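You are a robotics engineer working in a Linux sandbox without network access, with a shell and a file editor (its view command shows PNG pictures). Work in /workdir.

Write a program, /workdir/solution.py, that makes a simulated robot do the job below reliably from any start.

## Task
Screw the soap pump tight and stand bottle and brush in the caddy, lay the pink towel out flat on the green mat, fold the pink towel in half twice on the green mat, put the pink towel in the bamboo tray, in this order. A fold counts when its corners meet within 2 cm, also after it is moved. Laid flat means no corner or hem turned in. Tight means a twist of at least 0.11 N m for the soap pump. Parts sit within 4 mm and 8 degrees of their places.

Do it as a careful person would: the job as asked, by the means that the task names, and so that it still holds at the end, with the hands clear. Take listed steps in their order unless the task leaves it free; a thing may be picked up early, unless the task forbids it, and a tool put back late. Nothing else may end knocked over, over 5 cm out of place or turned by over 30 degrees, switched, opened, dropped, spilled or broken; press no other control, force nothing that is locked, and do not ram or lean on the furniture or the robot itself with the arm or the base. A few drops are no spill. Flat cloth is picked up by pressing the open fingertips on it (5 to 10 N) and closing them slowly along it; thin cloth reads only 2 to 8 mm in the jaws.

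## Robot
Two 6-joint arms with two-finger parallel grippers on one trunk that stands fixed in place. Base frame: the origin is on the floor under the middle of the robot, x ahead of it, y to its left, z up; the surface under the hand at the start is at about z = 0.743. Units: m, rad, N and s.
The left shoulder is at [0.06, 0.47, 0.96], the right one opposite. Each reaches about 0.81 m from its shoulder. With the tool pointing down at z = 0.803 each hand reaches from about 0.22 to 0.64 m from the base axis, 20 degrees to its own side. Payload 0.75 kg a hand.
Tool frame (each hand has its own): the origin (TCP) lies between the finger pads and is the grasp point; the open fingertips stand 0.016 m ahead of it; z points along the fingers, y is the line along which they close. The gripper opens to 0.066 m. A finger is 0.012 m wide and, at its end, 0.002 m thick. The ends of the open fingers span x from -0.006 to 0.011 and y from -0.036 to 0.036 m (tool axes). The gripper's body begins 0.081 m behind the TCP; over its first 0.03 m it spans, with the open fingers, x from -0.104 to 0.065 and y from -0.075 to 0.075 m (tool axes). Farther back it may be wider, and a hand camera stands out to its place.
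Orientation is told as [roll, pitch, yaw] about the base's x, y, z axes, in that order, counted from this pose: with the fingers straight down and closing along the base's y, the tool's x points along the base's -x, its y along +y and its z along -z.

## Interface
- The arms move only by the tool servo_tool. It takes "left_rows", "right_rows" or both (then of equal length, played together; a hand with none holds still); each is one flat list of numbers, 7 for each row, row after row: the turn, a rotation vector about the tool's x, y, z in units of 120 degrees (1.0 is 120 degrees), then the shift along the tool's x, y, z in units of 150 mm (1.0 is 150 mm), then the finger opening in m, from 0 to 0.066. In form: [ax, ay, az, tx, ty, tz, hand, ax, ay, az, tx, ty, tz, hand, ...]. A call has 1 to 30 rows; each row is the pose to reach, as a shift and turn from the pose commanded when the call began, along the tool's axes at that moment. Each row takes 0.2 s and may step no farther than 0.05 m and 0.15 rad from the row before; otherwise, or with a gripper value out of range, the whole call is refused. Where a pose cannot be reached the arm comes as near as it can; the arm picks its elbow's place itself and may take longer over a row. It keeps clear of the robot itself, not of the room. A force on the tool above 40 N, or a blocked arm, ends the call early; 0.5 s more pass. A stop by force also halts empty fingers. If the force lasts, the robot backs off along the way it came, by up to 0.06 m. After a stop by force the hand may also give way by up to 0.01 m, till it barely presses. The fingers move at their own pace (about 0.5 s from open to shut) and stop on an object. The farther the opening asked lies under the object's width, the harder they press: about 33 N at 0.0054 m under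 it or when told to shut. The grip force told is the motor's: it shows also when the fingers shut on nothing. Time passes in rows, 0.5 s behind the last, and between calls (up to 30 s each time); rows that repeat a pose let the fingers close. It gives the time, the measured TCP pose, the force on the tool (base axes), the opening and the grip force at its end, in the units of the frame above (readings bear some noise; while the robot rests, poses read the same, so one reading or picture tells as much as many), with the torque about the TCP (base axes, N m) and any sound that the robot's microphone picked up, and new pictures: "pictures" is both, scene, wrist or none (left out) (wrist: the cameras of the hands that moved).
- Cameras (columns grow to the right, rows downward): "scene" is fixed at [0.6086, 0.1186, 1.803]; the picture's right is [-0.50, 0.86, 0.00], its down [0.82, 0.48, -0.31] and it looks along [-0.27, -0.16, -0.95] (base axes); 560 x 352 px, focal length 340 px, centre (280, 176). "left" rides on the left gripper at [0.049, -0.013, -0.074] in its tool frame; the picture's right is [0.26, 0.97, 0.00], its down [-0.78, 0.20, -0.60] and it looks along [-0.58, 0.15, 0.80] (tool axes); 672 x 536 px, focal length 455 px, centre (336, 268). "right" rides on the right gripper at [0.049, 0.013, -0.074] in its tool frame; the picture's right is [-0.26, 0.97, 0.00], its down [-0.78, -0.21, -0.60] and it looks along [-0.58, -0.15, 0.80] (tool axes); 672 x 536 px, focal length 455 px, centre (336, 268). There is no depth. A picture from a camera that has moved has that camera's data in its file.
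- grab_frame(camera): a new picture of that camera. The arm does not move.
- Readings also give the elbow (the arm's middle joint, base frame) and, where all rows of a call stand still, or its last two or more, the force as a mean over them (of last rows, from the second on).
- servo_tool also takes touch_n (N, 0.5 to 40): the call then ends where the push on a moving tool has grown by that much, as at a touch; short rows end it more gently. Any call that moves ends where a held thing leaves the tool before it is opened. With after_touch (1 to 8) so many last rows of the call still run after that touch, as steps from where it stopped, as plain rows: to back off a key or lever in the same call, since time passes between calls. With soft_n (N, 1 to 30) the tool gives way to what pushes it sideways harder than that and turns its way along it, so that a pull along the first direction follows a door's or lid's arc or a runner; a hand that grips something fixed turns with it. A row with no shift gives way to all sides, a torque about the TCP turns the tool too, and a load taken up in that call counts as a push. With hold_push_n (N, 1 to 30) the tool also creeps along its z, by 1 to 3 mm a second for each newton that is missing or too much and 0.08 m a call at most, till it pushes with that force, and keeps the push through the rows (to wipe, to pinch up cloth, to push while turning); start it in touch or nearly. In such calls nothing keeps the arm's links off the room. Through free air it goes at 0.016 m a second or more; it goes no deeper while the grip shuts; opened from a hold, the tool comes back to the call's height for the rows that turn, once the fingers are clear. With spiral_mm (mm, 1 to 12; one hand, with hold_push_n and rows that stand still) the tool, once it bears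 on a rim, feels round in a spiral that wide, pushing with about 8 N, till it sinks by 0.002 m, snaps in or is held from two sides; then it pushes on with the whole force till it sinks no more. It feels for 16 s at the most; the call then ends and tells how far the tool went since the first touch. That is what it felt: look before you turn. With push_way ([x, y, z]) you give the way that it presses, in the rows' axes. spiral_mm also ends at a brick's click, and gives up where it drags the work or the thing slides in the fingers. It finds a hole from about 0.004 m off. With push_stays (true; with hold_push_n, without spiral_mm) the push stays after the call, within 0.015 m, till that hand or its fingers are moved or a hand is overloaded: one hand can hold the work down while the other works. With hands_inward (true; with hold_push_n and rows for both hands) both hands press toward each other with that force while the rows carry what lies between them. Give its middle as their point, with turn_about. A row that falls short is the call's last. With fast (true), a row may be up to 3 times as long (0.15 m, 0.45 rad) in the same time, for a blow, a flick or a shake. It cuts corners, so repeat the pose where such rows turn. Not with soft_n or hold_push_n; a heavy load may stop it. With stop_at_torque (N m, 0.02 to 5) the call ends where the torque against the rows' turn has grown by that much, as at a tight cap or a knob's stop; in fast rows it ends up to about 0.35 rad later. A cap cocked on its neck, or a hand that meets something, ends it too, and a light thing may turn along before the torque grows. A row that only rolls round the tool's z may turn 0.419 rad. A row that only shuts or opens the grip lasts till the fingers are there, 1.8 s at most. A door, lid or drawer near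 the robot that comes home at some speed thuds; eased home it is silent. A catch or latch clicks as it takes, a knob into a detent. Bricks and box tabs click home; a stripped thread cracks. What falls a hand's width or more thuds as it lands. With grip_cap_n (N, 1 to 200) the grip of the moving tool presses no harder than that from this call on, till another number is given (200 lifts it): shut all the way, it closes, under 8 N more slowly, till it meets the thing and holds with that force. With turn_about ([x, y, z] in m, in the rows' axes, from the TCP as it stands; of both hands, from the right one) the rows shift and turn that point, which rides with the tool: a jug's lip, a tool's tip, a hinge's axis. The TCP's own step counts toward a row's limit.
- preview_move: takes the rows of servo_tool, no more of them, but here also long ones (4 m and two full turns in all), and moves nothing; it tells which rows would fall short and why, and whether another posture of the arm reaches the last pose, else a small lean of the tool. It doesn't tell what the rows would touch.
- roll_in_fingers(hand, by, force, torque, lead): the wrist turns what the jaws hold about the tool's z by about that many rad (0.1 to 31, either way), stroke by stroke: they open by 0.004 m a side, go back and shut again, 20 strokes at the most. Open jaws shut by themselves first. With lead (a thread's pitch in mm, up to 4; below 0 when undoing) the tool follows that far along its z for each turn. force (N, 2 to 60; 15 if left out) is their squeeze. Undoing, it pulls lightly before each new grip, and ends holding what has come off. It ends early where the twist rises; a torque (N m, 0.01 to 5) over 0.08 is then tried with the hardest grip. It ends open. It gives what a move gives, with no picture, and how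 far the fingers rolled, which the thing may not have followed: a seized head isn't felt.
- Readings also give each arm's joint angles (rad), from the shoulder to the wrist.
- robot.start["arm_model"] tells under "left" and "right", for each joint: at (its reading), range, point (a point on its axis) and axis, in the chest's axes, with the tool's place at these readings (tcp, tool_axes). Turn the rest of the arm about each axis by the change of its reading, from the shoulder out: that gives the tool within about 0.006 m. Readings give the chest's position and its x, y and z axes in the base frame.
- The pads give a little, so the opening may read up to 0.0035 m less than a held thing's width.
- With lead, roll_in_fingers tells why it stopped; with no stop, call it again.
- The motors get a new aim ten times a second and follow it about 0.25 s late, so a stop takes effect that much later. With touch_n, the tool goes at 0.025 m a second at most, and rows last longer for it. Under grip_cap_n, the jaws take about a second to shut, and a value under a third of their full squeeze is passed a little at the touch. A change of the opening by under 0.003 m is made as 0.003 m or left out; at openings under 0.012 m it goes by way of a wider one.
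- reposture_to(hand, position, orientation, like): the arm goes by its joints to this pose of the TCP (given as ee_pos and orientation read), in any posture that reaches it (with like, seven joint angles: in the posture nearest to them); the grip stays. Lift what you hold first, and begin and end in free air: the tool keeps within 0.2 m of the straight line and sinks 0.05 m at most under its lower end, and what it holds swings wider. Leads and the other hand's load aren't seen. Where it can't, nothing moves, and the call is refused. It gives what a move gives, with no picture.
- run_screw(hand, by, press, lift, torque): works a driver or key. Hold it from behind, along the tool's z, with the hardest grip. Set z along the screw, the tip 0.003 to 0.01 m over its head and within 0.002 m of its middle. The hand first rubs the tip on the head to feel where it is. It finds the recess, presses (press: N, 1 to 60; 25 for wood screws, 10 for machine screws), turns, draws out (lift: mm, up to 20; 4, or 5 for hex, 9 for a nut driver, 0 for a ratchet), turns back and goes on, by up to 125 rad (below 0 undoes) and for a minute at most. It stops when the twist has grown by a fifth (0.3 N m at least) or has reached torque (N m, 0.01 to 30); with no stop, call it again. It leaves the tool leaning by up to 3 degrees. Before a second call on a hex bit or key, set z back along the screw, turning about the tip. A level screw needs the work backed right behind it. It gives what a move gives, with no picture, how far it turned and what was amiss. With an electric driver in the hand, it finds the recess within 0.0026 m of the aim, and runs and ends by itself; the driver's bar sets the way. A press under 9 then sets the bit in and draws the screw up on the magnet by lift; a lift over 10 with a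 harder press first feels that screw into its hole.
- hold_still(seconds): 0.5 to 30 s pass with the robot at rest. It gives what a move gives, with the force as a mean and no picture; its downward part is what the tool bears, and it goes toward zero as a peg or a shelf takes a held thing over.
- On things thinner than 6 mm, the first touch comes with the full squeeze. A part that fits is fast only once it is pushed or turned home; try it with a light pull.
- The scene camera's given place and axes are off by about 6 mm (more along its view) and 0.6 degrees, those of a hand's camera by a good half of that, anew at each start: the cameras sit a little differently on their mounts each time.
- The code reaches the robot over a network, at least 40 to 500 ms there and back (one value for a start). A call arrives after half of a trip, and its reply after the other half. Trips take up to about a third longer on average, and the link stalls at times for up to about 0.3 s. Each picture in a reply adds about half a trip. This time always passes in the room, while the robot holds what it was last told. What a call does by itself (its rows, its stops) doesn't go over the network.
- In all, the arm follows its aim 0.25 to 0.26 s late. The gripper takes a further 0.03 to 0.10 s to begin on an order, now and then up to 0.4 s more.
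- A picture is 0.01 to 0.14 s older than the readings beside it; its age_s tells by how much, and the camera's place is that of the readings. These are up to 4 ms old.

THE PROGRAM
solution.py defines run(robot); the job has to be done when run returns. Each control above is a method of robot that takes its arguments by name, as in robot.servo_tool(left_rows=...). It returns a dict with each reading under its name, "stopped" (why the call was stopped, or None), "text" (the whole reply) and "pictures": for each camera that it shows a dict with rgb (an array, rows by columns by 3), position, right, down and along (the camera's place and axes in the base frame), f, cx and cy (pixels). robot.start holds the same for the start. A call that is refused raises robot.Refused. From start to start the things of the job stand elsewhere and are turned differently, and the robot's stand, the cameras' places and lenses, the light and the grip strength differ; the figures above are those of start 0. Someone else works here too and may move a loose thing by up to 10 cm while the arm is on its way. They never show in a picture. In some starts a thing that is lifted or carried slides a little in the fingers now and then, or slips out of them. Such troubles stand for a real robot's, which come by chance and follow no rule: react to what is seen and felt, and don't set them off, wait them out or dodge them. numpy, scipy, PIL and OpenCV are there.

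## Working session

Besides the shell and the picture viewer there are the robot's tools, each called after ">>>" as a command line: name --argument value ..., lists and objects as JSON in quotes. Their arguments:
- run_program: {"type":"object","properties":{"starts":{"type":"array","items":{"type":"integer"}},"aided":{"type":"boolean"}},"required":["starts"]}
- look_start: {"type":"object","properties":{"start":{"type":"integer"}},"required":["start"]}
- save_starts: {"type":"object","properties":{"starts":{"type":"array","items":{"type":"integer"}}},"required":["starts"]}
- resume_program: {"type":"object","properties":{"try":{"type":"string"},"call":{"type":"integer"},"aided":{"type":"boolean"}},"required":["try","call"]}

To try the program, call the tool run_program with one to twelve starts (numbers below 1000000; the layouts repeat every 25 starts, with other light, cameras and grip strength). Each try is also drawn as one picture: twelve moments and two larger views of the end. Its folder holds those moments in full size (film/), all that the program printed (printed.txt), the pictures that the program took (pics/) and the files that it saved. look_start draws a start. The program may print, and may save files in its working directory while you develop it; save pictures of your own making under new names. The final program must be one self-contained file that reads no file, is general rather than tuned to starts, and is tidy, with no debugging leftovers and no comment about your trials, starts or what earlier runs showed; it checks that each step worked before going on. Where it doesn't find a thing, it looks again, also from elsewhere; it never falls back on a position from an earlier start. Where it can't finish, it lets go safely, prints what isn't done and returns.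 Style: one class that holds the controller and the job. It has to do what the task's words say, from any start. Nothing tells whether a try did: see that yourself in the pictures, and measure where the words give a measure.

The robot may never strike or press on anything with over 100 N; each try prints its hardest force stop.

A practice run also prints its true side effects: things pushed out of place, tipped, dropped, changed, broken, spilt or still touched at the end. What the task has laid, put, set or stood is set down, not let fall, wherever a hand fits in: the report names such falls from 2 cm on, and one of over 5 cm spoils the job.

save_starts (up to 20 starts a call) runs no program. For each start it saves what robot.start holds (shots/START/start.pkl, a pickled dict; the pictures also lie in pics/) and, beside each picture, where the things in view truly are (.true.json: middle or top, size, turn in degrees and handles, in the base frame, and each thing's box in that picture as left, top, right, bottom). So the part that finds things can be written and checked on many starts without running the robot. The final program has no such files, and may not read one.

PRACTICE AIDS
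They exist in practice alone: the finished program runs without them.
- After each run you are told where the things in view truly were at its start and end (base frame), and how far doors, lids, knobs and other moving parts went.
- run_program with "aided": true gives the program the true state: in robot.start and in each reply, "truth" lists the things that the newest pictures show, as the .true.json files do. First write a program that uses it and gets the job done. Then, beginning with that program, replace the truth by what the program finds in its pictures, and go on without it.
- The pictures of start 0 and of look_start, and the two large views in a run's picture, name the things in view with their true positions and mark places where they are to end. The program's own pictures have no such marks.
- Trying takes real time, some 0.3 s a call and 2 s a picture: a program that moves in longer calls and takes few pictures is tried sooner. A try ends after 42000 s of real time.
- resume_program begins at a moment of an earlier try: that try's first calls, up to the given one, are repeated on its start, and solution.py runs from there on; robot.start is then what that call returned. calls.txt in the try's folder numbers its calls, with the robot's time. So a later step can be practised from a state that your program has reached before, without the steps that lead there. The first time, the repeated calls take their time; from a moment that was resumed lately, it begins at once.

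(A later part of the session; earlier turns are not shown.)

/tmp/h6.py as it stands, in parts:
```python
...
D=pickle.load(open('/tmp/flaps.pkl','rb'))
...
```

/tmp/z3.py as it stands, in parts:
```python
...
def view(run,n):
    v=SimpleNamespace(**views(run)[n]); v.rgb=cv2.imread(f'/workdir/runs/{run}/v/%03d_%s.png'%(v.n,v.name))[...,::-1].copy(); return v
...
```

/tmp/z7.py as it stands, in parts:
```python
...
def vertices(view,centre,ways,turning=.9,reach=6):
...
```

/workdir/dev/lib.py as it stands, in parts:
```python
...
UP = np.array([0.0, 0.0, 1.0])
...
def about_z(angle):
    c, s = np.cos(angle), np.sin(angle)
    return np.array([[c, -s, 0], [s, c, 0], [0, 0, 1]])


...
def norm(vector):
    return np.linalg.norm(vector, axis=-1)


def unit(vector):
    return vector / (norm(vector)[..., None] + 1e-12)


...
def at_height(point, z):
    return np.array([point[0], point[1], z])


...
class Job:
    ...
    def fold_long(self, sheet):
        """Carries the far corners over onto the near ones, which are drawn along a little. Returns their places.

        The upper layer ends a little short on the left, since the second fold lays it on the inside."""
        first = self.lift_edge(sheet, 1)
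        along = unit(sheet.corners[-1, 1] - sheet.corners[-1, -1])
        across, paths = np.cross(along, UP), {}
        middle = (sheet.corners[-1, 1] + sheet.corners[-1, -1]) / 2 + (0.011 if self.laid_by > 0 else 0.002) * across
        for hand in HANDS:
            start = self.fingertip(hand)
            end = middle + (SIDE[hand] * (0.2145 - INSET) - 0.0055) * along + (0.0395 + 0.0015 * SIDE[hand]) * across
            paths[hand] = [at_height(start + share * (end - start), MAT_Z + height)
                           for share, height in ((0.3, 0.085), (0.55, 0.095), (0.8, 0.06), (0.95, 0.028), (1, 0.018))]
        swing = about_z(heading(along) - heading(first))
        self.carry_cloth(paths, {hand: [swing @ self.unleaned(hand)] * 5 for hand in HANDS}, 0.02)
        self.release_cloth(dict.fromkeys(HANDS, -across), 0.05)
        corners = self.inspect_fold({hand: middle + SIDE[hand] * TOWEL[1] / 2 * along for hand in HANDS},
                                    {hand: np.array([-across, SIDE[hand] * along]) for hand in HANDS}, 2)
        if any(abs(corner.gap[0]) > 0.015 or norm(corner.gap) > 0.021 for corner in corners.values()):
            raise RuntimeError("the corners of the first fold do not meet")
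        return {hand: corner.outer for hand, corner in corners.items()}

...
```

View /workdir/dev/m1.png

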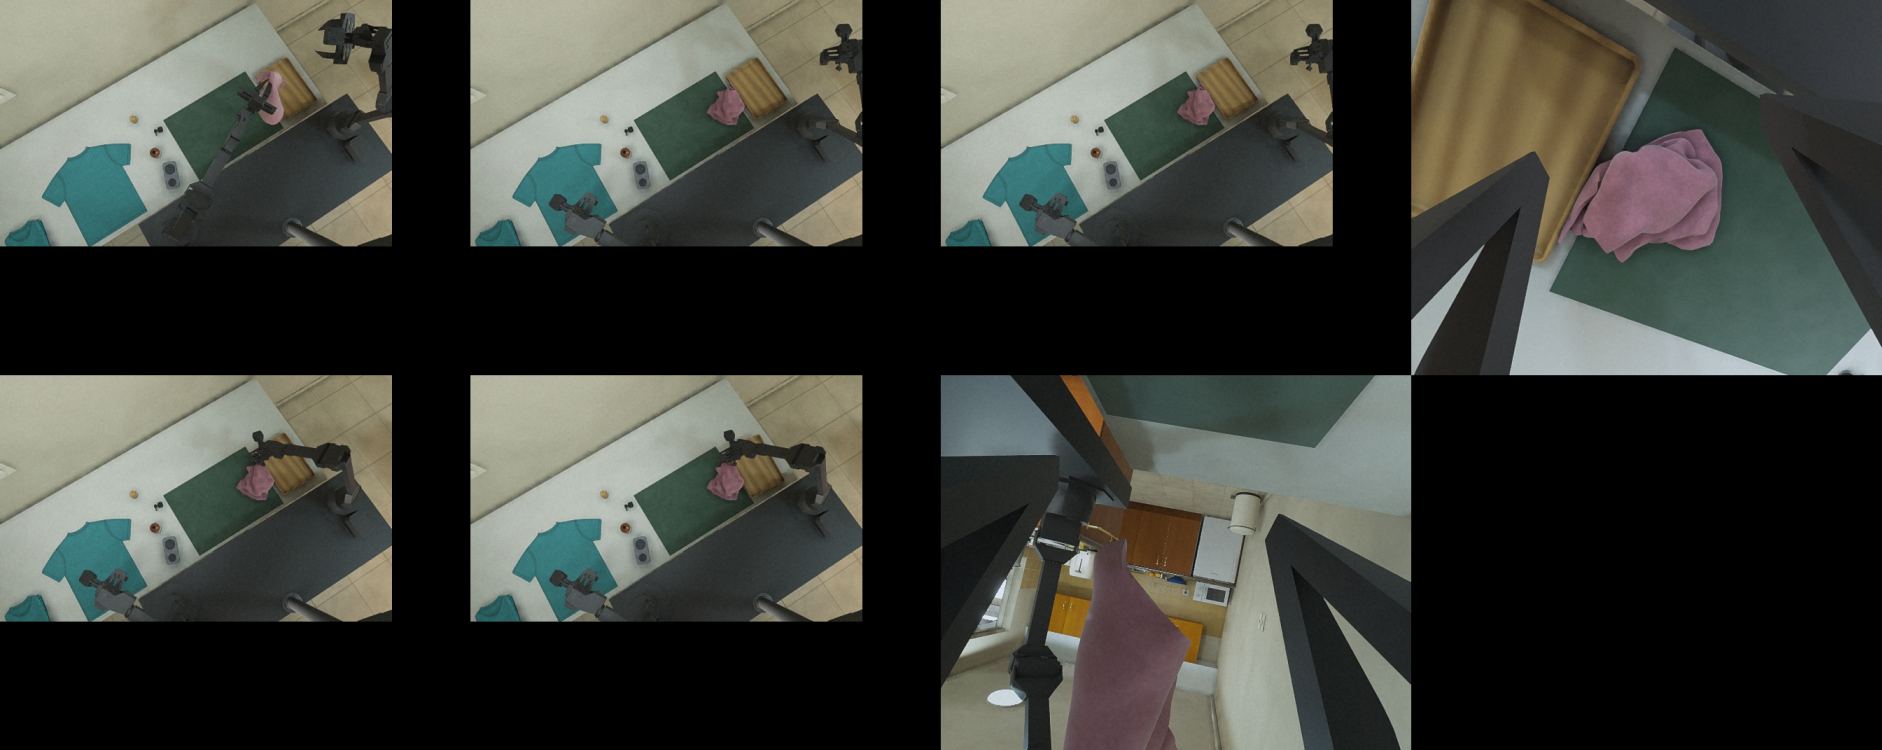

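```bash
cd /workdir && grep -E "^\[[ 0-9.]+\] (left|right) [0-9]+ at" runs/038_start*/log.txt | cut -c15-250; cat dev/src/j_motion.py
```

```text
760/log.txt:[447.9] left 12 at [282.7 158.1 761.9] err [-22.9  -4.4   1.8] F [4.4, -4.7, 3.7] w 39.4 stopped in row 3 (right hand): the force on the tool passed its limit at 45 N (the readings are from after the stop); the commanded pos
760/log.txt:[447.9] right 12 at [ 301.3 -226.4  761.5] err [-25.4   2.2   1.5] F [9.0, 6.1, 1.8] w 39.4 stopped in row 3 (right hand): the force on the tool passed its limit at 45 N (the readings are from after the stop); the commanded 
760/log.txt:[1329.4] left 21 at [ 351.8 -106.9 1103.1] err [ -11.1 -254.9  -13.4] F [3.3, -4.5, 1.1] w 0.0 stopped in row 4 (left hand): the held thing left the tool; the commanded pose is now the measured one
760/log.txt:[1329.4] right 21 at [ 381.  -139.1 1331.8] err [ 19.3   7.8 215.3] F [5.2, 5.0, 6.6] w 6.5 stopped in row 4 (left hand): the held thing left the tool; the commanded pose is now the measured one
760/log.txt:[1847.0] left 14 at [ 591.1  169.9 1063.6] err [-1.3 -1.7  7.4] F [11.9, -5.3, 7.1] w 0.0 stopped in row 16 (left hand): the held thing left the tool; the commanded pose is now the measured one
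760/log.txt:[1847.0] right 14 at [ 594.2 -220.6 1058.3] err [ 0.3 -2.2  1.1] F [-3.5, -1.4, -2.7] w 2.7 stopped in row 16 (left hand): the held thing left the tool; the commanded pose is now the measured one
805/log.txt:[186.8] left 14 at [312.5  56.4 820.1] err [  2.8  23.5 -11.5] F [2.6, -6.0, -9.0] w 47.9 out of reach
805/log.txt:[728.7] left 7 at [235.4 160.7 770.7] err [ 4.6 10.9 -4.8] F [-0.4, -1.1, -0.7] w 40.3 stopped in row 6 (left hand): the arm was blocked (arm near the robot's body); the commanded pose is now the measured one
805/log.txt:[728.7] right 7 at [ 234.2 -219.6  777.9] err [9.  4.3 2.4] F [-4.9, -4.9, 0.0] w 40.6 stopped in row 6 (left hand): the arm was blocked (arm near the robot's body); the commanded pose is now the measured one
805/log.txt:[850.0] left 12 at [312.3 173.3 765.1] err [ 0.8 31.6 -2.6] F [-0.1, 0.4, 2.3] w 45.9 stopped in row 3 (left hand): the force on the tool passed its limit at 51 N (the readings are from after the stop); the commanded pose is
805/log.txt:[1030.1] right 17 at [ 422.  -117.7  951.8] err [110.5 -79.9 -85.4] F [8.7, 6.8, -4.0] w 66.0 out of reach
805/log.txt:[1295.2] left 7 at [231.6 179.1 772.3] err [ 7.7  4.1 -3.2] F [-4.0, 5.7, 0.2] w 39.9 stopped in row 6 (left hand): the arm was blocked (arm near the robot's body); the commanded pose is now the measured one
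805/log.txt:[1295.2] right 7 at [ 241.6 -202.9  774.8] err [ 9.9 -8.2 -0.7] F [0.2, 0.8, -0.6] w 39.6 stopped in row 6 (left hand): the arm was blocked (arm near the robot's body); the commanded pose is now the measured one
805/log.txt:[1606.1] left 7 at [237.2 159.3 772.4] err [ 5.9 10.2 -3.1] F [0.4, -1.6, 0.3] w 39.6 stopped in row 6 (left hand): the arm was blocked (arm near the robot's body); the commanded pose is now the measured one
805/log.txt:[1606.1] right 7 at [ 232.4 -224.3  773.9] err [ 7.1  0.6 -1.6] F [-4.8, -5.4, 1.7] w 39.9 stopped in row 6 (left hand): the arm was blocked (arm near the robot's body); the commanded pose is now the measured one
805/log.txt:[1798.5] left 17 at [368.8 114.4 986.3] err [133.2  42.6 -79.6] F [9.0, -8.7, -1.1] w 65.7 out of reach
805/log.txt:[2333.8] left 7 at [232.2 174.7 774.4] err [ 8.2 -1.9 -1.1] F [-4.5, 5.9, 0.6] w 39.6 stopped in row 6 (left hand): the arm was blocked (arm near the robot's body); the commanded pose is now the measured one
805/log.txt:[2333.8] right 7 at [ 239.4 -204.2  773.5] err [ 9.2 -7.  -2. ] F [-1.3, -1.2, 0.2] w 40.3 stopped in row 6 (left hand): the arm was blocked (arm near the robot's body); the commanded pose is now the measured one
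805/log.txt:[2755.9] left 7 at [234.  176.  775.7] err [10.1  0.7  0.2] F [-4.2, 5.7, 1.3] w 39.9 stopped in row 6 (left hand): the arm was blocked (arm near the robot's body); the commanded pose is now the measured one
805/log.txt:[2755.9] right 7 at [ 239.1 -202.7  770.8] err [ 7.4 -7.8 -4.7] F [-1.4, -0.3, 0.1] w 40.3 stopped in row 6 (left hand): the arm was blocked (arm near the robot's body); the commanded pose is now the measured one
805/log.txt:[2867.7] left 7 at [237.1 156.9 774. ] err [ 6.3  7.1 -1.5] F [-0.3, -1.6, 1.0] w 39.9 stopped in row 6 (left hand): the arm was blocked (arm near the robot's body); the commanded pose is now the measured one
805/log.txt:[2867.7] right 7 at [ 233.5 -218.2  775.8] err [8.8 0.5 0.3] F [-4.1, -5.3, 1.8] w 39.6 stopped in row 6 (left hand): the arm was blocked (arm near the robot's body); the commanded pose is now the measured one
805/log.txt:[2953.7] left 16 at [ 402.1   99.  1006.1] err [102.3  59.  -85.7] F [9.4, -8.9, -1.2] w 65.7 out of reach
900/log.txt:[1133.7] left 7 at [231.3 176.8 777. ] err [5.  0.2 1.5] F [-4.4, 7.7, 1.2] w 39.6 stopped in row 6 (left hand): the arm was blocked (arm near the robot's body); the commanded pose is now the measured one
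900/log.txt:[1133.7] right 7 at [ 238.8 -201.5  777.5] err [ 7.6 -3.3  2. ] F [-2.3, -2.8, 1.0] w 39.9 stopped in row 6 (left hand): the arm was blocked (arm near the robot's body); the commanded pose is now the measured one
900/log.txt:[1639.0] right 2 at [ 465.8 -440.6  763.4] err [-0.4  3.3  4.1] F [-2.3, 0.5, 1.3] w 65.7 stopped in row 2 (right hand): the force on the tool passed its limit at 40 N (the readings are from after the stop); the commanded po
900/log.txt:[2078.8] right 2 at [ 455.5 -439.5  763.4] err [-1.  -1.   4.2] F [-3.3, -0.2, 3.3] w 66.0 stopped in row 2 (right hand): the force on the tool passed its limit at 40 N (the readings are from after the stop); the commanded p
901/log.txt:[785.2] right 3 at [257.  -44.4 759.8] err [-8.8 -1.   4. ] F [6.1, 12.1, 3.9] w 65.9 stopped in row 3 (right hand): the force on the tool passed its limit at 40 N (the readings are from after the stop); the commanded pose i
901/log.txt:[1366.3] left 17 at [443.  118.1 939.4] err [103.7  81.5 -74.9] F [9.4, -7.2, -2.7] w 66.0 out of reach
901/log.txt:[1607.7] right 3 at [269.6 -52.6 759.8] err [-5.3 -6.3  3.6] F [10.1, 17.1, -0.1] w 65.9 stopped in row 3 (right hand): the force on the tool passed its limit at 40 N (the readings are from after the stop); the commanded pos
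901/log.txt:[1743.4] left 17 at [432.8 119.8 924.2] err [113.5  83.1 -77.1] F [3.0, -0.6, 1.8] w 66.0 out of reach
902/log.txt:[848.2] right 3 at [273.8 -66.  762.3] err [-4.2 -4.5  3.7] F [6.8, 8.5, 4.9] w 65.8 stopped in row 3 (right hand): the force on the tool passed its limit at 40 N (the readings are from after the stop); the commanded pose is
902/log.txt:[1091.2] left 13 at [ 421.   -22.3 1024. ] err [  59.3 -169.2  -92.5] F [-5.3, 10.5, -0.6] w 1.6 out of reach
902/log.txt:[1091.2] right 13 at [ 380.4 -134.7 1282.9] err [ 18.8  12.2 166.4] F [-0.6, -1.4, 1.4] w 2.8 out of reach
902/log.txt:[1367.1] left 7 at [233.7 175.7 772. ] err [ 5.6  1.9 -3.5] F [-4.0, 6.3, 0.3] w 39.8 stopped in row 6 (left hand): the arm was blocked (arm near the robot's body); the commanded pose is now the measured one
902/log.txt:[1367.1] right 7 at [ 246.3 -199.4  773.5] err [ 4.  -6.8 -2. ] F [-2.4, -2.9, -0.9] w 39.6 stopped in row 6 (left hand): the arm was blocked (arm near the robot's body); the commanded pose is now the measured one
902/log.txt:[1656.5] right 2 at [ 465.2 -424.6  762.9] err [-0.4  0.9  3.7] F [-4.6, -0.4, 0.5] w 66.0 stopped in row 2 (right hand): the force on the tool passed its limit at 40 N (the readings are from after the stop); the commanded p
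902/log.txt:[1870.6] right 2 at [ 332.  -163.6  802.9] err [1.8 2.6 9.3] F [-0.3, -0.4, 0.7] w 0.0 stopped in row 2 (right hand): the held thing left the tool; the commanded pose is now the measured one
902/log.txt:[1901.6] left 18 at [456.4 148.2 879.5] err [110.  111.4 -65.1] F [2.2, 1.1, 2.9] w 66.0 out of reach
902/log.txt:[2091.8] right 3 at [277.8 -49.5 762.3] err [-8.8 -6.3  4.1] F [5.2, 8.4, 1.1] w 66.0 stopped in row 3 (right hand): the force on the tool passed its limit at 40 N (the readings are from after the stop); the commanded pose i
902/log.txt:[2281.3] left 12 at [ 425.9  -97.  1142.9] err [  64.1 -244.    26.4] F [2.5, -2.0, -6.0] w 6.9 out of reach
902/log.txt:[2281.3] right 12 at [ 419.4 -297.8 1296.2] err [  57.4 -150.7  179.7] F [-0.6, -1.6, 1.5] w 65.8 out of reach
902/log.txt:[2554.2] right 3 at [272.5 -50.1 762.5] err [-7.4 -4.7  4.1] F [-2.9, -6.7, -0.6] w 65.5 stopped in row 3 (right hand): the force on the tool passed its limit at 40 N (the readings are from after the stop); the commanded pos
903/log.txt:[295.6] right 3 at [269.5 -47.7 762.1] err [-11.1 -10.    1.3] F [7.1, 14.5, 1.1] w 66.0 stopped in row 2 (right hand): the force on the tool passed its limit at 41 N (the readings are from after the stop); the commanded pos
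903/log.txt:[599.6] left 12 at [325.6 181.6 762.8] err [-1.5 29.2 -3.2] F [3.4, -3.1, 3.8] w 35.1 stopped in row 4 (left hand): the force on the tool passed its limit at 50 N (the readings are from after the stop); the commanded pose is
903/log.txt:[806.9] left 21 at [ 361.7  142.7 1115.4] err [ 1.3 -3.9 -1.1] F [-7.0, 8.8, -8.4] w 0.0 stopped in row 21 (left hand): the held thing left the tool; the commanded pose is now the measured one
903/log.txt:[806.9] right 21 at [ 358.9 -147.1 1118.2] err [-3.  -0.   1.7] F [-1.1, -2.4, -2.5] w 66.0 stopped in row 21 (left hand): the held thing left the tool; the commanded pose is now the measured one
904/log.txt:[391.6] right 16 at [ 391.3 -108.1  972.1] err [  23.3    2.8 -482.5] F [-1.1, 0.4, -0.8] w 0.0 stopped in row 5 (right hand): the held thing left the tool; the commanded pose is now the measured one
904/log.txt:[490.7] left 17 at [437.2 123.4 936.4] err [106.1  87.3 -73.6] F [7.7, -3.7, -1.2] w 65.7 out of reach
906/log.txt:[955.4] left 17 at [434.1  98.8 991.4] err [ 31.5 -88.7 -16. ] F [-7.8, 6.1, -0.3] w 65.5 out of reach
907/log.txt:[738.6] left 12 at [287.9 248.3 763.7] err [-3.  34.6 -2.7] F [2.1, -3.7, 3.5] w 45.4 stopped in row 3 (left hand): the force on the tool passed its limit at 52 N (the readings are from after the stop); the commanded pose is
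907/log.txt:[858.4] right 2 at [ 431.6 -393.1  762.9] err [ 0.2 -2.   3.6] F [-3.0, -0.5, 2.0] w 65.6 stopped in row 2 (right hand): the force on the tool passed its limit at 40 N (the readings are from after the stop); the commanded po
907/log.txt:[986.0] left 16 at [ 359.5  104.6 1027.6] err [107.4  44.5 -78.8] F [7.5, -8.3, -0.6] w 66.0 out of reach
907/log.txt:[1448.3] left 17 at [430.4 114.2 975.3] err [ 91.7  77.8 -81.7] F [9.3, -6.5, -3.4] w 66.0 out of reach
907/log.txt:[1571.7] left 14 at [ 572.5  231.3 1088.1] err [-23.8  12.2  30.8] F [-14.5, 7.4, -9.6] w 2.6 stopped in row 14 (right hand): the held thing left the tool; the commanded pose is now the measured one
907/log.txt:[1571.7] right 14 at [ 534.  -146.6 1095.7] err [-57.8  24.7  39.6] F [-8.5, -6.2, -7.1] w 0.0 stopped in row 14 (right hand): the held thing left the tool; the commanded pose is now the measured one
908/log.txt:[2258.9] left 19 at [388.7 128.8 913. ] err [119.6 -39.  137.5] F [-5.2, -1.7, -1.8] w 3.5 stopped in row 13 (right hand): the force on the tool passed its limit at 40 N (the readings are from after the stop); the commanded 
908/log.txt:[2258.9] right 19 at [ 385.6 -172.4  906.9] err [114.3  43.7 131.4] F [-8.0, 1.7, -2.0] w 3.5 stopped in row 13 (right hand): the force on the tool passed its limit at 40 N (the readings are from after the stop); the command
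909/log.txt:[1136.7] left 28 at [ 372.4 -151.8 1221.5] err [  10.7 -298.7  105. ] F [-0.4, -0.4, -1.4] w 3.7 out of reach
909/log.txt:[1136.7] right 28 at [ 384.5 -334.3 1338.8] err [  22.9 -187.4  222.3] F [2.3, 0.0, 8.2] w 65.6 out of reach
909/log.txt:[1146.0] left 21 at [ 374.8 -161.9 1184.2] err [  -3.5 -234.4  124.6] F [-24.2, 7.0, -9.2] w 3.7 out of reach
909/log.txt:[1148.4] left 491 at [ 372.  -165.6 1177.3] err [  -7.  -237.4  367.8] F [-11.7, -12.2, -0.1] w 3.7 out of reach
909/log.txt:[1150.0] left 7 at [ 370.7 -166.8 1180. ] err [-30.8 -16.    2.8] F [-10.1, 13.3, -4.1] w 25.8 out of reach
909/log.txt:[1152.4] left 40 at [ 392.5 -158.8 1172.1] err [ 121.5 -744.4   93.7] F [2.7, -21.0, 0.2] w 66.0 out of reach
909/log.txt:[1152.4] right 1 at [ 270.  -584.5 1077.3] err [-1.1  0.6 -1.2] F [-3.6, 1.8, -5.9] w 65.6 out of reach
909/log.txt:[2059.5] right 3 at [ 354.8 -118.9  784.7] err [ 7.   5.  22.9] F [0.5, 1.0, 7.5] w 53.4 stopped in row 3 (right hand): the force on the tool passed its limit at 40 N (the readings are from after the stop); the commanded pos
919/log.txt:[736.7] left 15 at [ 578.4  233.1 1086.7] err [-29.9  15.6  29.6] F [7.7, -2.6, 5.1] w 2.5 stopped in row 14 (right hand): the held thing left the tool; the commanded pose is now the measured one
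919/log.txt:[736.7] right 15 at [ 524.8 -134.1 1092.4] err [-79.   39.3  36.6] F [-9.9, -7.7, -7.7] w 0.8 stopped in row 14 (right hand): the held thing left the tool; the commanded pose is now the measured one
919/log.txt:[2106.1] left 18 at [453.7 139.4 882.6] err [117.7 103.1 -61.6] F [2.5, 1.0, 3.3] w 66.0 out of reach
919/log.txt:[2448.2] left 20 at [ 381.7  132.4 1235. ] err [ 20.1 -14.4 118.5] F [5.9, -4.8, 9.2] w 2.5 stopped in row 10 (right hand): the held thing left the tool; the commanded pose is now the measured one
919/log.txt:[2448.2] right 20 at [ 342.9   98.7 1079.6] err [-20.  246.8 -36.9] F [-3.5, -5.2, -2.5] w 0.0 stopped in row 10 (right hand): the held thing left the tool; the commanded pose is now the measured one
class Job:
    """The controller of both arms, and the steps of the job."""

    def __init__(self, robot):
        self.robot = robot
        self.reading = robot.start
        self.arm = {hand: self.describe_arm(hand) for hand in HANDS}
        self.white = {}
        self.scene_error = np.zeros(6)
        self.mat = None
        self.things = {}
        self.held = None
        self.cargo = None
        self.retrying = False
        self.laid_by = -1
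        self.steps_done = 0

    def describe_arm(self, hand):
        start, side = self.robot.start, SIDE[hand]
        links = arm_links(start["arm_model"][hand], np.array(start["chest position"]))
        joints = np.delete(start[hand + "_joint angles"], 2)
        right, along = unit(np.array([0.2558 * side, 0.9667, 0])), unit(np.array([-0.577, 0.1526 * side, 0.8024]))
        picture = start["pictures"][hand]
        camera = SimpleNamespace(position=np.array([0.0485, -0.013 * side, -0.074]),
                                 axes=np.c_[right, np.cross(along, right), along], f=picture["f"],
                                 centre=np.array([picture["cx"], picture["cy"]]) - 0.5)
        return SimpleNamespace(links=links, camera=camera, offset=np.zeros(6), goal=joints, command=joints,
                               way=np.zeros(6), bias=np.zeros((2, 6)), sure=False, refused=[],
                               opening=start[hand + "_grip_width"])

    # ------------------------------------------------------------ where the arms are

    def read_joints(self, hand):
< truncated lines 105-123 >
...nd, position, axes, near=None, margin=0.11):
        arm = self.arm[hand]
        return inverse(arm.links, position, axes, arm.goal if near is None else near, margin)

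    def posture(self, hand, position, axes):
        """The joint angles for a pose with the wrist bent the usual way."""
        joints = self.solve(hand, position, axes, PARK_POSTURE)
        if joints is None:
            raise RuntimeError(f"the {hand} hand cannot reach {np.round(position, 3)}")
        return joints

    def outward(self, hand, point):
        return heading(point - self.arm[hand].links.shoulder)

    def within_reach(self, hand, position, axes):
        links = self.arm[hand].links
        slack = links.upper + links.fore - norm(position - links.hand * axes[:, 2] - links.shoulder)
        return slack > 0.015 and self.solve(hand, position, axes) is not None

    # ------------------------------------------------------------ moving

    def line(self, hand, position, axes=None, step=0.035, start=None):
        """Joint angles along a straight line to a pose."""
        joints = self.arm[hand].goal if start is None else start
        origin, first = forward(self.arm[hand].links, joints)
        swing = np.zeros(3) if axes is None else turn_of(axes @ first.T)
        count = 1 + int(max(norm(position - origin) / step, norm(swing) / (3.5 * step)))
        path = []
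        for share in np.arange(1, count + 1) / count:
            joints = self.solve(hand, origin + share * (position - origin), turn(share * swing) @ first, joints, 0.06)
            if joints is None:
                raise RuntimeError(f"the {hand} hand cannot reach {np.round(position, 3)}")
            path.append(joints)
        return path

    def arc(self, hand, joints, step=0.04, start=None):
        """Joint angles along a straight line in joint space."""
        first = self.arm[hand].goal if start is None else start
        poses = [forward(self.arm[hand].links, first + share * (joints - first)) for share in np.linspace(0, 1, 9)]
        pace = max(max(norm(b[0] - a[0]) / step, norm(turn_of(b[1] @ a[1].T)) / (3.4 * step))
                   for a, b in zip(poses, poses[1:]))
        count = 1 + int(max(8 * pace, np.abs(joints - first).max() / 0.25))
        return list(first + np.arange(1, count + 1)[:, None] / count * (joints - first))

    def commands(self, hand, path):
        """The joint commands that make the sagging, sticking joints follow a path."""
        arm = self.arm[hand]
        previous, way, result = self.joints(hand), arm.way, []
        for joints in path:
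            way = np.clip(way + (joints - previous) / 0.004, -1, 1)
            sag, band = sag_and_friction(arm.links, joints)
            bias = arm.bias[0] * (1 - way) / 2 + arm.bias[1] * (1 + way) / 2
            result.append(np.clip(joints - arm.offset - sag + way * band - bias,
                                  arm.links.limits[:, 0] + 0.01, arm.links.limits[:, 1] - 0.01))
            previous = joints
        arm.way = way
        return result

    def follow(self, paths, openings=None, free=True, **options):
        """Plays joint paths of one or both hands together. Returns why the robot stopped, if it did."""
        count = max(len(path) for path in paths.values())
        tracks = {}
        for hand, path in paths.items():
            arm = self.arm[hand]
            path = list(path) + [path[-1]] * (count - len(path))
            wanted = np.broadcast_to((openings or {}).get(hand, arm.opening), count)
            tracks[hand] = np.c_[[arm.command] + self.commands(hand, path), np.r_[wanted[0], wanted]]
            arm.goal, arm.opening = path[-1], float(wanted[-1])
        stopped = self.play(tracks, **options)
        for hand in paths:
            arm = self.arm[hand]
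            if stopped == "out of reach":
                arm.refused.append(self.goal(hand))
            if stopped:
                arm.goal = self.joints(hand)
            elif free:
                error = np.clip(self.joints(hand) - arm.goal, -0.03, 0.03) * (np.abs(arm.way) == 1)
                arm.bias = np.clip(arm.bias + error * np.where([arm.way < 0, arm.way > 0], 1.0, 0.4), -0.05, 0.05)
        return stopped

    def play(self, tracks, turn_limit=0.145, **options):
        """Sends tracks of joint commands and openings, split into steps and calls that the robot accepts."""
        pieces = np.max([[steps_between(self.arm[hand].links, first[:6], last[:6], turn_limit)
                          for first, last in zip(track, track[1:])] for hand, track in tracks.items()], 0)
        times = np.concatenate([k + np.arange(1, n + 1) / n for k, n in enumerate(pieces)])
        for first in range(0, len(times), 30):
            sent, rows = {}, {}
            for hand, track in tracks.items():
                arm = self.arm[hand]
                sent[hand] = np.array([np.interp(times[first:first + 30], np.arange(len(track)), column)
                                       for column in track.T]).T
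                origin, frame = forward(arm.links, arm.command)
                rows[hand + "_rows"] = []
                for row in sent[hand]:
                    position, axes = forward(arm.links, row[:6])
                    rows[hand + "_rows"] += np.r_[turn_of(frame.T @ axes) / np.radians(120),
                                                  (position - origin) @ frame / 0.15, np.clip(row[6], 0, OPEN)].tolist()
            self.reading = self.robot.servo_tool(**rows, **options)
            stopped = self.reading["stopped"] or ("out of reach" if "out of reach" in self.reading["text"] else None)
            for hand in tracks:
                self.track_command(hand, sent[hand][:, :6], stopped)
            if stopped and "force" in stopped:
                print(f"A hand met something and was stopped after {self.reading['time_s']:.0f} s.")
            if stopped:
                return stopped
        return None

    def track_command(self, hand, sent, stopped):
        """Works out what the arm is now commanded to, also where a call ended early."""
        arm = self.arm[hand]
        if not stopped:
            arm.command = sent[-1]
            return
        joints = self.read_joints(hand)
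        neutral = joints - sag_and_friction(arm.links, joints)[0]
        track = np.vstack([arm.command, sent])
        dense = np.vstack([np.linspace(a, b, 20) for a, b in zip(track, track[1:])])
        arm.command = dense[np.argmin(norm((dense - neutral) * [1, 1, 1, 0.3, 0.3, 0.3]))]
        arm.way, arm.bias, arm.sure = np.zeros(6), arm.bias - arm.bias.mean(0), False

    def resync(self, hand):
        """In free air, makes the arm's command exactly what the controller takes it to be."""
        arm = self.arm[hand]
        position, axes = forward(arm.links, arm.command)
        try:
            self.reading = self.robot.reposture_to(
                hand=hand, position=position.tolist(), like=np.insert(arm.command, 2, 0).tolist(),
                orientation=Rotation.from_matrix(axes @ DOWNWARD).as_euler("xyz").tolist())
        except self.robot.Refused:
            return
        arm.bias, arm.sure = arm.bias - arm.bias.mean(0), True

    def move(self, hand, position, axes=None, opening=None, step=0.035, **options):
        return self.follow({hand: self.line(hand, position, axes, step)},
                           None if opening is None else {hand: opening}, **options)

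    def swing(self, hand, position, axes, opening=None):
        """Goes to a pose through free air by the shortest way of the joints."""
        joints = self.posture(hand, position, axes)
        for _ in range(2):
            stopped = self.follow({hand: self.arc(hand, joints)}, None if opening is None else {hand: opening})
            if self.arm[hand].sure:
                break
            self.resync(hand)
        return stopped

    def travel(self, hand, position, axes, opening=None):
        """Goes to a pose over the top of whatever stands on the table."""
        here, frame = self.goal(hand)
        if norm((position - here)[:2]) < 0.03 and norm(turn_of(axes @ frame.T)) < 0.3 and self.arm[hand].sure:
            return self.move(hand, position, axes, opening)
        if here[2] < SAFE_Z - 0.01:
            self.move(hand, self.pulled_in(hand, at_height(here, SAFE_Z), frame), step=0.045)
        self.swing(hand, self.pulled_in(hand, at_height(position, max(position[2], SAFE_Z)), axes), axes, opening)
        if position[2] < SAFE_Z:
            self.move(hand, position)

    def pulled_in(self, hand, position, axes):
        """A position, brought nearer to the shoulder if it is out of reach."""
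        for pull in np.arange(0, 0.15, 0.005):
            nearer = position - pull * level(self.outward(hand, position))
            if self.within_reach(hand, nearer, axes):
                return nearer
        return position

    def settle(self, hand, sideways=0.001, upright=0.003, tries=6):
        """Nudges the command until the tool really stands at its goal."""
        for _ in range(tries):
            error = self.pose(hand)[0] - self.goal(hand)[0]
            if norm(error[:2]) < sideways and abs(error[2]) < upright:
                return
            self.follow({hand: [self.arm[hand].goal]})

    def set_fingers(self, hand, opening, rows=3, **options):
        """Moves the fingers and leaves the arm's command as it is."""
        arm = self.arm[hand]
        arm.opening = opening
        self.play({hand: np.tile(np.r_[arm.command, opening], (rows + 1, 1))}, **options)
        return self.width(hand)

    def roll(self, hand, angle, pace=0.38, **options):
        """Turns only the last joint, clockwise as the hand sees it. Returns the angle turned, and any stop."""
        arm = self.arm[hand]
        sense, before = arm.links.sense[5], self.read_joints(hand)[5]
        track = np.tile(np.r_[arm.command, arm.opening], (2 + int(abs(angle) / pace), 1))
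        track[:, 5] += np.linspace(0, angle * sense, len(track))
        stopped = self.play({hand: track}, 0.41, **options)
        arm.goal = np.r_[arm.goal[:5], self.joints(hand)[5]]
        return (self.read_joints(hand)[5] - before) * sense, stopped

    def roll_room(self, hand):
        """How far the last joint can still be turned back (negative) and on."""
        arm = self.arm[hand]
        return np.sort((arm.links.limits[5] + [0.12, -0.12] - arm.command[5]) * arm.links.sense[5])

    def park(self, *hands):
        for _ in range(2):
            if not self.follow({hand: self.arc(hand, PARK_POSTURE) for hand in hands}):
                return
            for hand in hands:
                self.resync(hand)

    # ------------------------------------------------------------ cameras

    def hand_view(self, hand, joints):
        camera = self.arm[hand].camera
        position, axes = forward(self.arm[hand].links, joints)
        return SimpleNamespace(position=position + axes @ camera.position, axes=axes @ camera.axes,
                               f=camera.f, centre=camera.centre, name=hand)

    def look(self, name):
        """A new picture with its camera's corrected place."""
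        reply = self.robot.grab_frame(camera=name)
        self.reading = {**self.reading, **reply}
        picture = reply["pictures"][name]
        if name == "scene":
            view = SimpleNamespace(position=np.array(picture["position"]), f=picture["f"], name=name,
                                   axes=np.c_[picture["right"], picture["down"], picture["along"]],
                                   centre=np.array([picture["cx"], picture["cy"]]) - 0.5)
            view = shifted(view, self.scene_error)
        else:
            view = self.hand_view(name, self.joints(name))
            view.joints, view.opening, view.mount = self.read_joints(name), self.width(name), self.arm[name].camera
        view.rgb, view.white = picture["rgb"], self.white.get(name)
        return view

    def calibrate(self):
        """Finds the mat, the cameras' true places and the joints' zero errors from the mat's edges."""
        for hand in HANDS:
            self.resync(hand)
        self.follow({hand: self.line(hand, at_height(self.goal(hand)[0], 1.05)) for hand in HANDS},
                    dict.fromkeys(HANDS, OPEN))
        views = {hand: [] for hand in HANDS}
        for posture in SURVEY_POSTURES:
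            self.follow({hand: self.arc(hand, posture) + [posture] for hand in HANDS})
            for hand in HANDS:
                views[hand].append(self.look(hand))
        self.park(*HANDS)
        views["scene"] = [self.look("scene")]
        for name, own in views.items():
            white = table_colour(own)
            for view in own:
                view.border, view.table = mat_border(view.rgb, white, 3 if name == "scene" else 5)
            table = np.vstack([view.table for view in own])
            if len(table) < 30:
                raise RuntimeError(f"the {name} camera does not see the green mat")
            self.white[name] = np.median(table, 0)
        for hand in HANDS:
            mean = np.mean([view.rgb[..., 1] for view in views[hand]], 0, dtype=np.float32)
            self.arm[hand].camera = fit_mount(self.arm[hand].camera, cv2.GaussianBlur(mean, (0, 0), 1))
        self.fit_arms(views, views["scene"][0])

    def fit_arms(self, views, scene):
        flat = on_plane(scene, scene.border, MAT_Z)[:, :2]
        middle, size, angle = cv2.minAreaRect(flat.astype(np.float32))
        first = np.r_[middle, wrap(np.radians(angle) + (size[0] > size[1]) * np.pi / 2, np.pi)]
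        cameras = {hand: self.arm[hand].camera for hand in HANDS}
        spread = np.r_[[0.05] * 3, [0.008] * 3, [0.01] * 3,
                       ([0.02, 0.008, 0.008, 0.03, 0.03, 0.04] + [0.0003] * 3 + [0.002] * 3) * 2]

        def misfit(x):
            mat = first + x[:3]
            parts = [x / spread * 3, border_misfit(shifted(scene, x[3:9]), scene.border, mat)]
            for hand, own in zip(HANDS, x[9:].reshape(2, 12)):
                self.arm[hand].camera = shifted(cameras[hand], own[6:])
                parts += [border_misfit(self.hand_view(hand, view.joints + own[:6]), view.border[::2], mat)
                          for view in views[hand]]
            return np.concatenate(parts)

        def robust(x, scale):
            values = misfit(x)
            seen = values[len(x):]
            return np.r_[values[:len(x)], np.sign(seen) * scale * np.sqrt(np.log1p((seen / scale) ** 2))]

        x = np.zeros(len(spread))
        for scale in (20, 5, 1.5):
            x = least_squares(robust, x, args=(scale,), x_scale=spread, max_nfev=12).x
        if np.median(np.abs(misfit(x))) > 1.5:
            raise RuntimeError("the cameras do not agree on where the mat is")
        self.mat, self.scene_error = first + x[:3], x[3:9]
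        for hand, own in zip(HANDS, x[9:].reshape(2, 12)):
            self.arm[hand].offset = own[:6]
            self.arm[hand].goal = self.arm[hand].goal + own[:6]
```

```bash
cd /workdir && cat > /tmp/z10.py <<'E'
import glob,re,collections
T=collections.Counter(); D=collections.defaultdict(list)
def short(l):
    for k,v in(('lowest layer','bundle'),('again','tray'),('folded towel lie','fold2'),('first fold','fold1'),('lowest_ray','short'),('slipped','slip'),('not be taken','nottaken'),('not found','notfound')):
        if k in l: return v
    return 'other'
for r in sorted(glob.glob('/workdir/runs/038_*')):
    prev='start'; t0=0; flat=False
    for l in open(r+'/log.txt'):
        m=re.match(r'\[ *([\d.]+)\] (\S+) ?(.*)',l)
        if not m: continue
        if m[2]=='FLAT': T[prev,'FLAT']+=1; flat=True; D[prev].append(float(m[1])-t0)
        if m[2]=='RETRY' and 'put_towel' in l:
            if not flat: T[prev,short(l)]+=1
            prev=short(l); flat=False; t0=float(m[1])
for k in sorted(T): print(k,T[k])
import numpy as np
print({k:int(np.median(v)) for k,v in D.items()})
E
python3 /tmp/z10.py; for f in runs/031_*/printed.txt runs/037_*/printed.txt; do echo -n "${f:5:12} "; grep -E "Attempt" $f | sed -E 's/Attempt [0-9]+ to //; s/.*failed: //; s/the corners of the //' | cut -c1-40 | tr '\n' '|'; echo; done
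```

```text
('bundle', 'FLAT') 13
('bundle', 'nottaken') 2
('bundle', 'other') 1
('bundle', 'short') 20
('bundle', 'slip') 6
('fold1', 'FLAT') 8
('fold1', 'other') 1
('fold2', 'FLAT') 13
('notfound', 'FLAT') 3
('nottaken', 'FLAT') 5
('nottaken', 'slip') 1
('other', 'FLAT') 2
('other', 'nottaken') 1
('short', 'FLAT') 8
('short', 'notfound') 3
('short', 'nottaken') 2
('short', 'other') 1
('short', 'short') 2
('short', 'slip') 3
('slip', 'FLAT') 7
('slip', 'nottaken') 1
('slip', 'short') 1
('start', 'FLAT') 12
('tray', 'FLAT') 6
{'start': 265, 'nottaken': 179, 'slip': 195, 'fold2': 185, 'short': 195, 'bundle': 286, 'tray': 198, 'fold1': 188, 'notfound': 200, 'other': 162}
031_start624 the left hand cannot reach [0.494 0.398 |the left hand cannot reach [0.517 0.393 |the left hand cannot reach [0.508 0.394 |the left hand cannot reach [0.508 0.395 |
031_start625 towel in the tray lie 27 mm apart.|the towel's corners were not found.|
031_start626 the towel's corner could not be taken.|folded towel lie 21 mm apart.|
031_start627 towel in the tray lie 19 mm apart.|folded towel lie 23 mm apart.|first fold do not meet.|
031_start628 towel in the tray lie 28 mm apart.|
031_start629 the towel slipped from the fingers.|towel in the tray lie 20 mm apart.|folded towel lie 19 mm apart.|
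031_start630 the caddy with the bottle is not where i|folded towel lie 29 mm apart.|the towel's corner could not be taken.|
031_start631 
031_start632 
031_start633 folded towel lie 18 mm apart.|
031_start634 the green mat is not in view.|the green mat is not in view.|
031_start635 
037_start624 first fold do not meet.|
037_start634 towel in the tray lie 21 mm apart.|
037_start713 
037_start760 the brush was not found.|the brush was not found.|the brush was not found.|the brush was not found.|
037_start769 
037_start797 towel in the tray lie 25 mm apart.|the towel slipped from the fingers.|
037_start800 
037_start801 
037_start802 towel in the tray lie 28 mm apart.|the towel's corner could not be taken.|the towel's corner could not be taken.|the towel slipped from the fingers.|a layer of the folded towel has turned o|
037_start803 
037_start804 towel in the tray lie 28 mm apart.|towel in the tray lie 26 mm apart.|folded towel lie 36 mm apart.|
037_start805 the fingers are not on the soap pump's c|the fingers are not on the soap pump's c|the fingers are not on the soap pump's c|the towel slipped from the fingers.|row 1 steps farther than a row can; noth|
```

```bash
cd /workdir/dev && cat > /tmp/z11.py <<'E'
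import sys; sys.path.insert(0,'/tmp')
from z7 import *
for k,d in sorted(enumerate(rows),key=lambda x:x[1]['E']):
    C=d['C']['moved']; outer=np.array(d['V'][4])/1000; top=np.array(d['V'][3])/1000; F=about_z(d['V'][2]); s=''
    for j,n in enumerate(d['V'][0][:3]):
        v=view(d['run'],n)
        if j==0: ways=np.array([F[:,0],-F[:,1]]); c=outer
        else:
            c=at_height(outer,.754); ways=np.array([np.cross(unit(at_height(c-v.position,0)),UP),-UP])
        P,N,Bn,m=vertices(v,c,ways,.8)
        keep=(np.abs(P).max(1)<.05)&(N@([.7,.7] if j==0 else [.95,.3])>.5); P=P[keep]
        if j==0:
            P=np.r_[P,[ways@(top-c)]]; s+='top %4.1f '%(1000*norm(P[:,None]-P).max())
        else:
            r=C-v.position; nrm=np.cross(ways[0],ways[1]); Q=(v.position+r*(((c-v.position)@nrm)/(r@nrm))[:,None]-c)@ways.T
            s+='| d%.2f u%3.0f v%3.0f H%3.0f n%d '%(norm(c-v.position),*(1000*np.ptp(P,axis=0) if len(P) else (0,0)),1000*np.ptp(Q[:,1]),1+(np.diff(np.sort(P[:,1]))>.0045).sum())
    print('%2d E %3.0f '%(k,d['E']),s)
E
python3 /tmp/z11.py
```

```text
47 E   6  top  1.2 | d0.22 u  2 v 13 H 17 n2 
32 E   7  top  9.8 | d0.22 u  4 v 16 H 32 n2 | d0.22 u  6 v 16 H 31 n3 
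19 E   8  top  2.5 | d0.22 u  7 v 19 H 27 n3 | d0.22 u  5 v 12 H 24 n2 
21 E   8  top  1.1 | d0.22 u  8 v 31 H 30 n4 | d0.22 u  8 v 39 H 26 n4 
13 E   9  top  6.1 | d0.22 u  3 v 24 H 24 n3 | d0.21 u  0 v  0 H 25 n1 
40 E   9  top 10.4 | d0.22 u 10 v 32 H 28 n4 | d0.22 u  2 v 44 H 30 n3 
20 E   9  top  4.2 | d0.22 u  7 v 26 H 24 n3 | d0.22 u  3 v 12 H 22 n2 
 9 E  10  top 11.5 | d0.22 u  3 v 17 H 19 n2 | d0.22 u  1 v 42 H 22 n4 
43 E  10  top 11.8 | d0.22 u  3 v 13 H 21 n2 | d0.22 u  4 v 41 H 23 n3 
27 E  10  top  7.5 | d0.22 u  8 v 18 H 21 n3 | d0.22 u 13 v 42 H 20 n2 
49 E  10  top  6.9 | d0.22 u  4 v 18 H 21 n3 | d0.22 u  3 v 34 H 22 n3 
18 E  10  top  1.2 | d0.22 u  8 v 16 H 14 n2 | d0.22 u  7 v 11 H 11 n2 
24 E  10  top  2.9 | d0.22 u  6 v  9 H 25 n2 | d0.22 u  8 v 29 H 25 n3 
41 E  10  top 10.9 | d0.22 u  8 v 16 H 21 n3 | d0.22 u  6 v 42 H 21 n3 
25 E  11  top  9.5 | d0.22 u  1 v 20 H 26 n2 | d0.21 u  2 v 35 H 28 n2 
 5 E  12  top  7.9 | d0.22 u  3 v 26 H 24 n3 | d0.22 u  3 v 30 H 25 n4 
39 E  12  top 16.5 | d0.22 u 31 v 24 H 12 n2 | d0.22 u  1 v 24 H 12 n3 
34 E  13  top  6.1 | d0.22 u  0 v  0 H 13 n1 | d0.22 u  3 v 41 H 13 n2 
22 E  13  top 10.9 | d0.22 u  8 v 24 H 26 n2 | d0.22 u  5 v 43 H 27 n3 
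16 E  14  top  6.1 | d0.22 u  4 v 13 H 22 n2 | d0.22 u  2 v 38 H 23 n3 
50 E  14  top 16.1 | d0.22 u  4 v 22 H 20 n2 | d0.22 u 10 v 36 H 18 n4 
12 E  14  top 14.9 | d0.22 u  1 v  5 H 11 n2 | d0.22 u  1 v  9 H 15 n2 
48 E  14  top 22.8 | d0.22 u 12 v 42 H 42 n4 
36 E  15  top 16.6 | d0.22 u  4 v 10 H 20 n2 | d0.22 u 12 v 52 H 21 n3 
28 E  15  top 11.9 | d0.22 u  6 v 24 H 26 n2 | d0.22 u  1 v 44 H 26 n2 
14 E  15  top 17.6 | d0.22 u  9 v 42 H 41 n4 | d0.22 u  8 v 42 H 42 n5 
44 E  16  top 17.1 | d0.22 u 12 v 18 H 19 n2 | d0.22 u 13 v 10 H 19 n2 
 1 E  16  top 17.2 | d0.22 u 11 v 38 H 32 n4 | d0.22 u 16 v 14 H 29 n3 
 2 E  17  top 14.3 | d0.22 u 11 v 18 H 20 n2 | d0.22 u 14 v 12 H 15 n2 
 0 E  17  top 19.5 | d0.22 u 16 v 36 H 36 n4 | d0.22 u  0 v  0 H 37 n1 
17 E  17  top 14.5 | d0.22 u 11 v 11 H 13 n2 | d0.22 u 12 v  6 H 11 n2 
 4 E  18  top 17.7 | d0.22 u  7 v 18 H 16 n2 | d0.22 u  8 v 12 H 15 n2 
35 E  19  top  5.0 | d0.22 u  3 v 25 H 25 n4 | d0.22 u  1 v  1 H 21 n1 
38 E  19  top 24.5 | d0.22 u 16 v 40 H 40 n4 | d0.21 u  9 v 43 H 43 n3 
42 E  19  top 20.0 | d0.22 u 14 v 43 H 42 n4 | d0.22 u 19 v 44 H 38 n4 
29 E  19  top 21.4 | d0.22 u 10 v 38 H 34 n4 | d0.22 u  1 v 49 H 36 n2 
 8 E  19  top 21.6 | d0.22 u  8 v 15 H 13 n3 | d0.22 u 13 v 39 H 12 n2 
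51 E  19  top 21.7 | d0.22 u  7 v 32 H 32 n3 | d0.22 u  3 v 15 H 32 n2 
46 E  19  top 10.5 | d0.22 u  0 v 15 H 15 n2 | d0.22 u  3 v  6 H 17 n2 
15 E  20  top 13.9 | d0.22 u  0 v 11 H 17 n2 | d0.22 u  6 v 15 H 14 n2 
52 E  21  top 24.5 | d0.22 u 21 v 36 H 39 n3 | d0.22 u  3 v 14 H 41 n2 
37 E  22  top  7.7 | d0.22 u  5 v 10 H 13 n2 | d0.22 u  4 v 36 H 14 n3 
30 E  22  top 23.7 | d0.22 u 12 v 38 H 35 n4 | d0.22 u 19 v 16 H 30 n3 
45 E  23  top 28.0 | d0.22 u  3 v 12 H 28 n2 | d0.22 u  8 v 36 H 34 n3 
33 E  24  top 17.6 | d0.22 u  8 v  8 H  8 n2 | d0.22 u  6 v 22 H  4 n2 
23 E  28  top 29.3 | d0.22 u 18 v 45 H 43 n4 | d0.22 u 26 v 44 H 32 n4 
 7 E  28  top 30.2 | d0.22 u  8 v 36 H 34 n4 | d0.22 u 15 v 22 H 32 n2 
26 E  30  top 31.2 | d0.22 u 21 v 24 H 24 n3 | d0.22 u 27 v 13 H 16 n2 
 6 E  33  top 34.3 | d0.22 u 12 v 52 H 50 n4 | d0.22 u 24 v 45 H 44 n4 
 3 E 137  top 22.0 | d0.22 u  0 v  0 H 15 n1 | d0.22 u  9 v 10 H 35 n2 
10 E 151  top 14.3 | d0.22 u  0 v  0 H 18 n1 | d0.22 u  1 v  9 H 33 n2 
11 E 198  top  3.6 | d0.22 u  0 v  0 H193 n1 | d0.22 u 13 v 48 H 18 n2 
31 E 348  top  3.3 | d0.22 u 10 v 20 H123 n3 | d0.22 u  5 v 31 H 54 n3 
```

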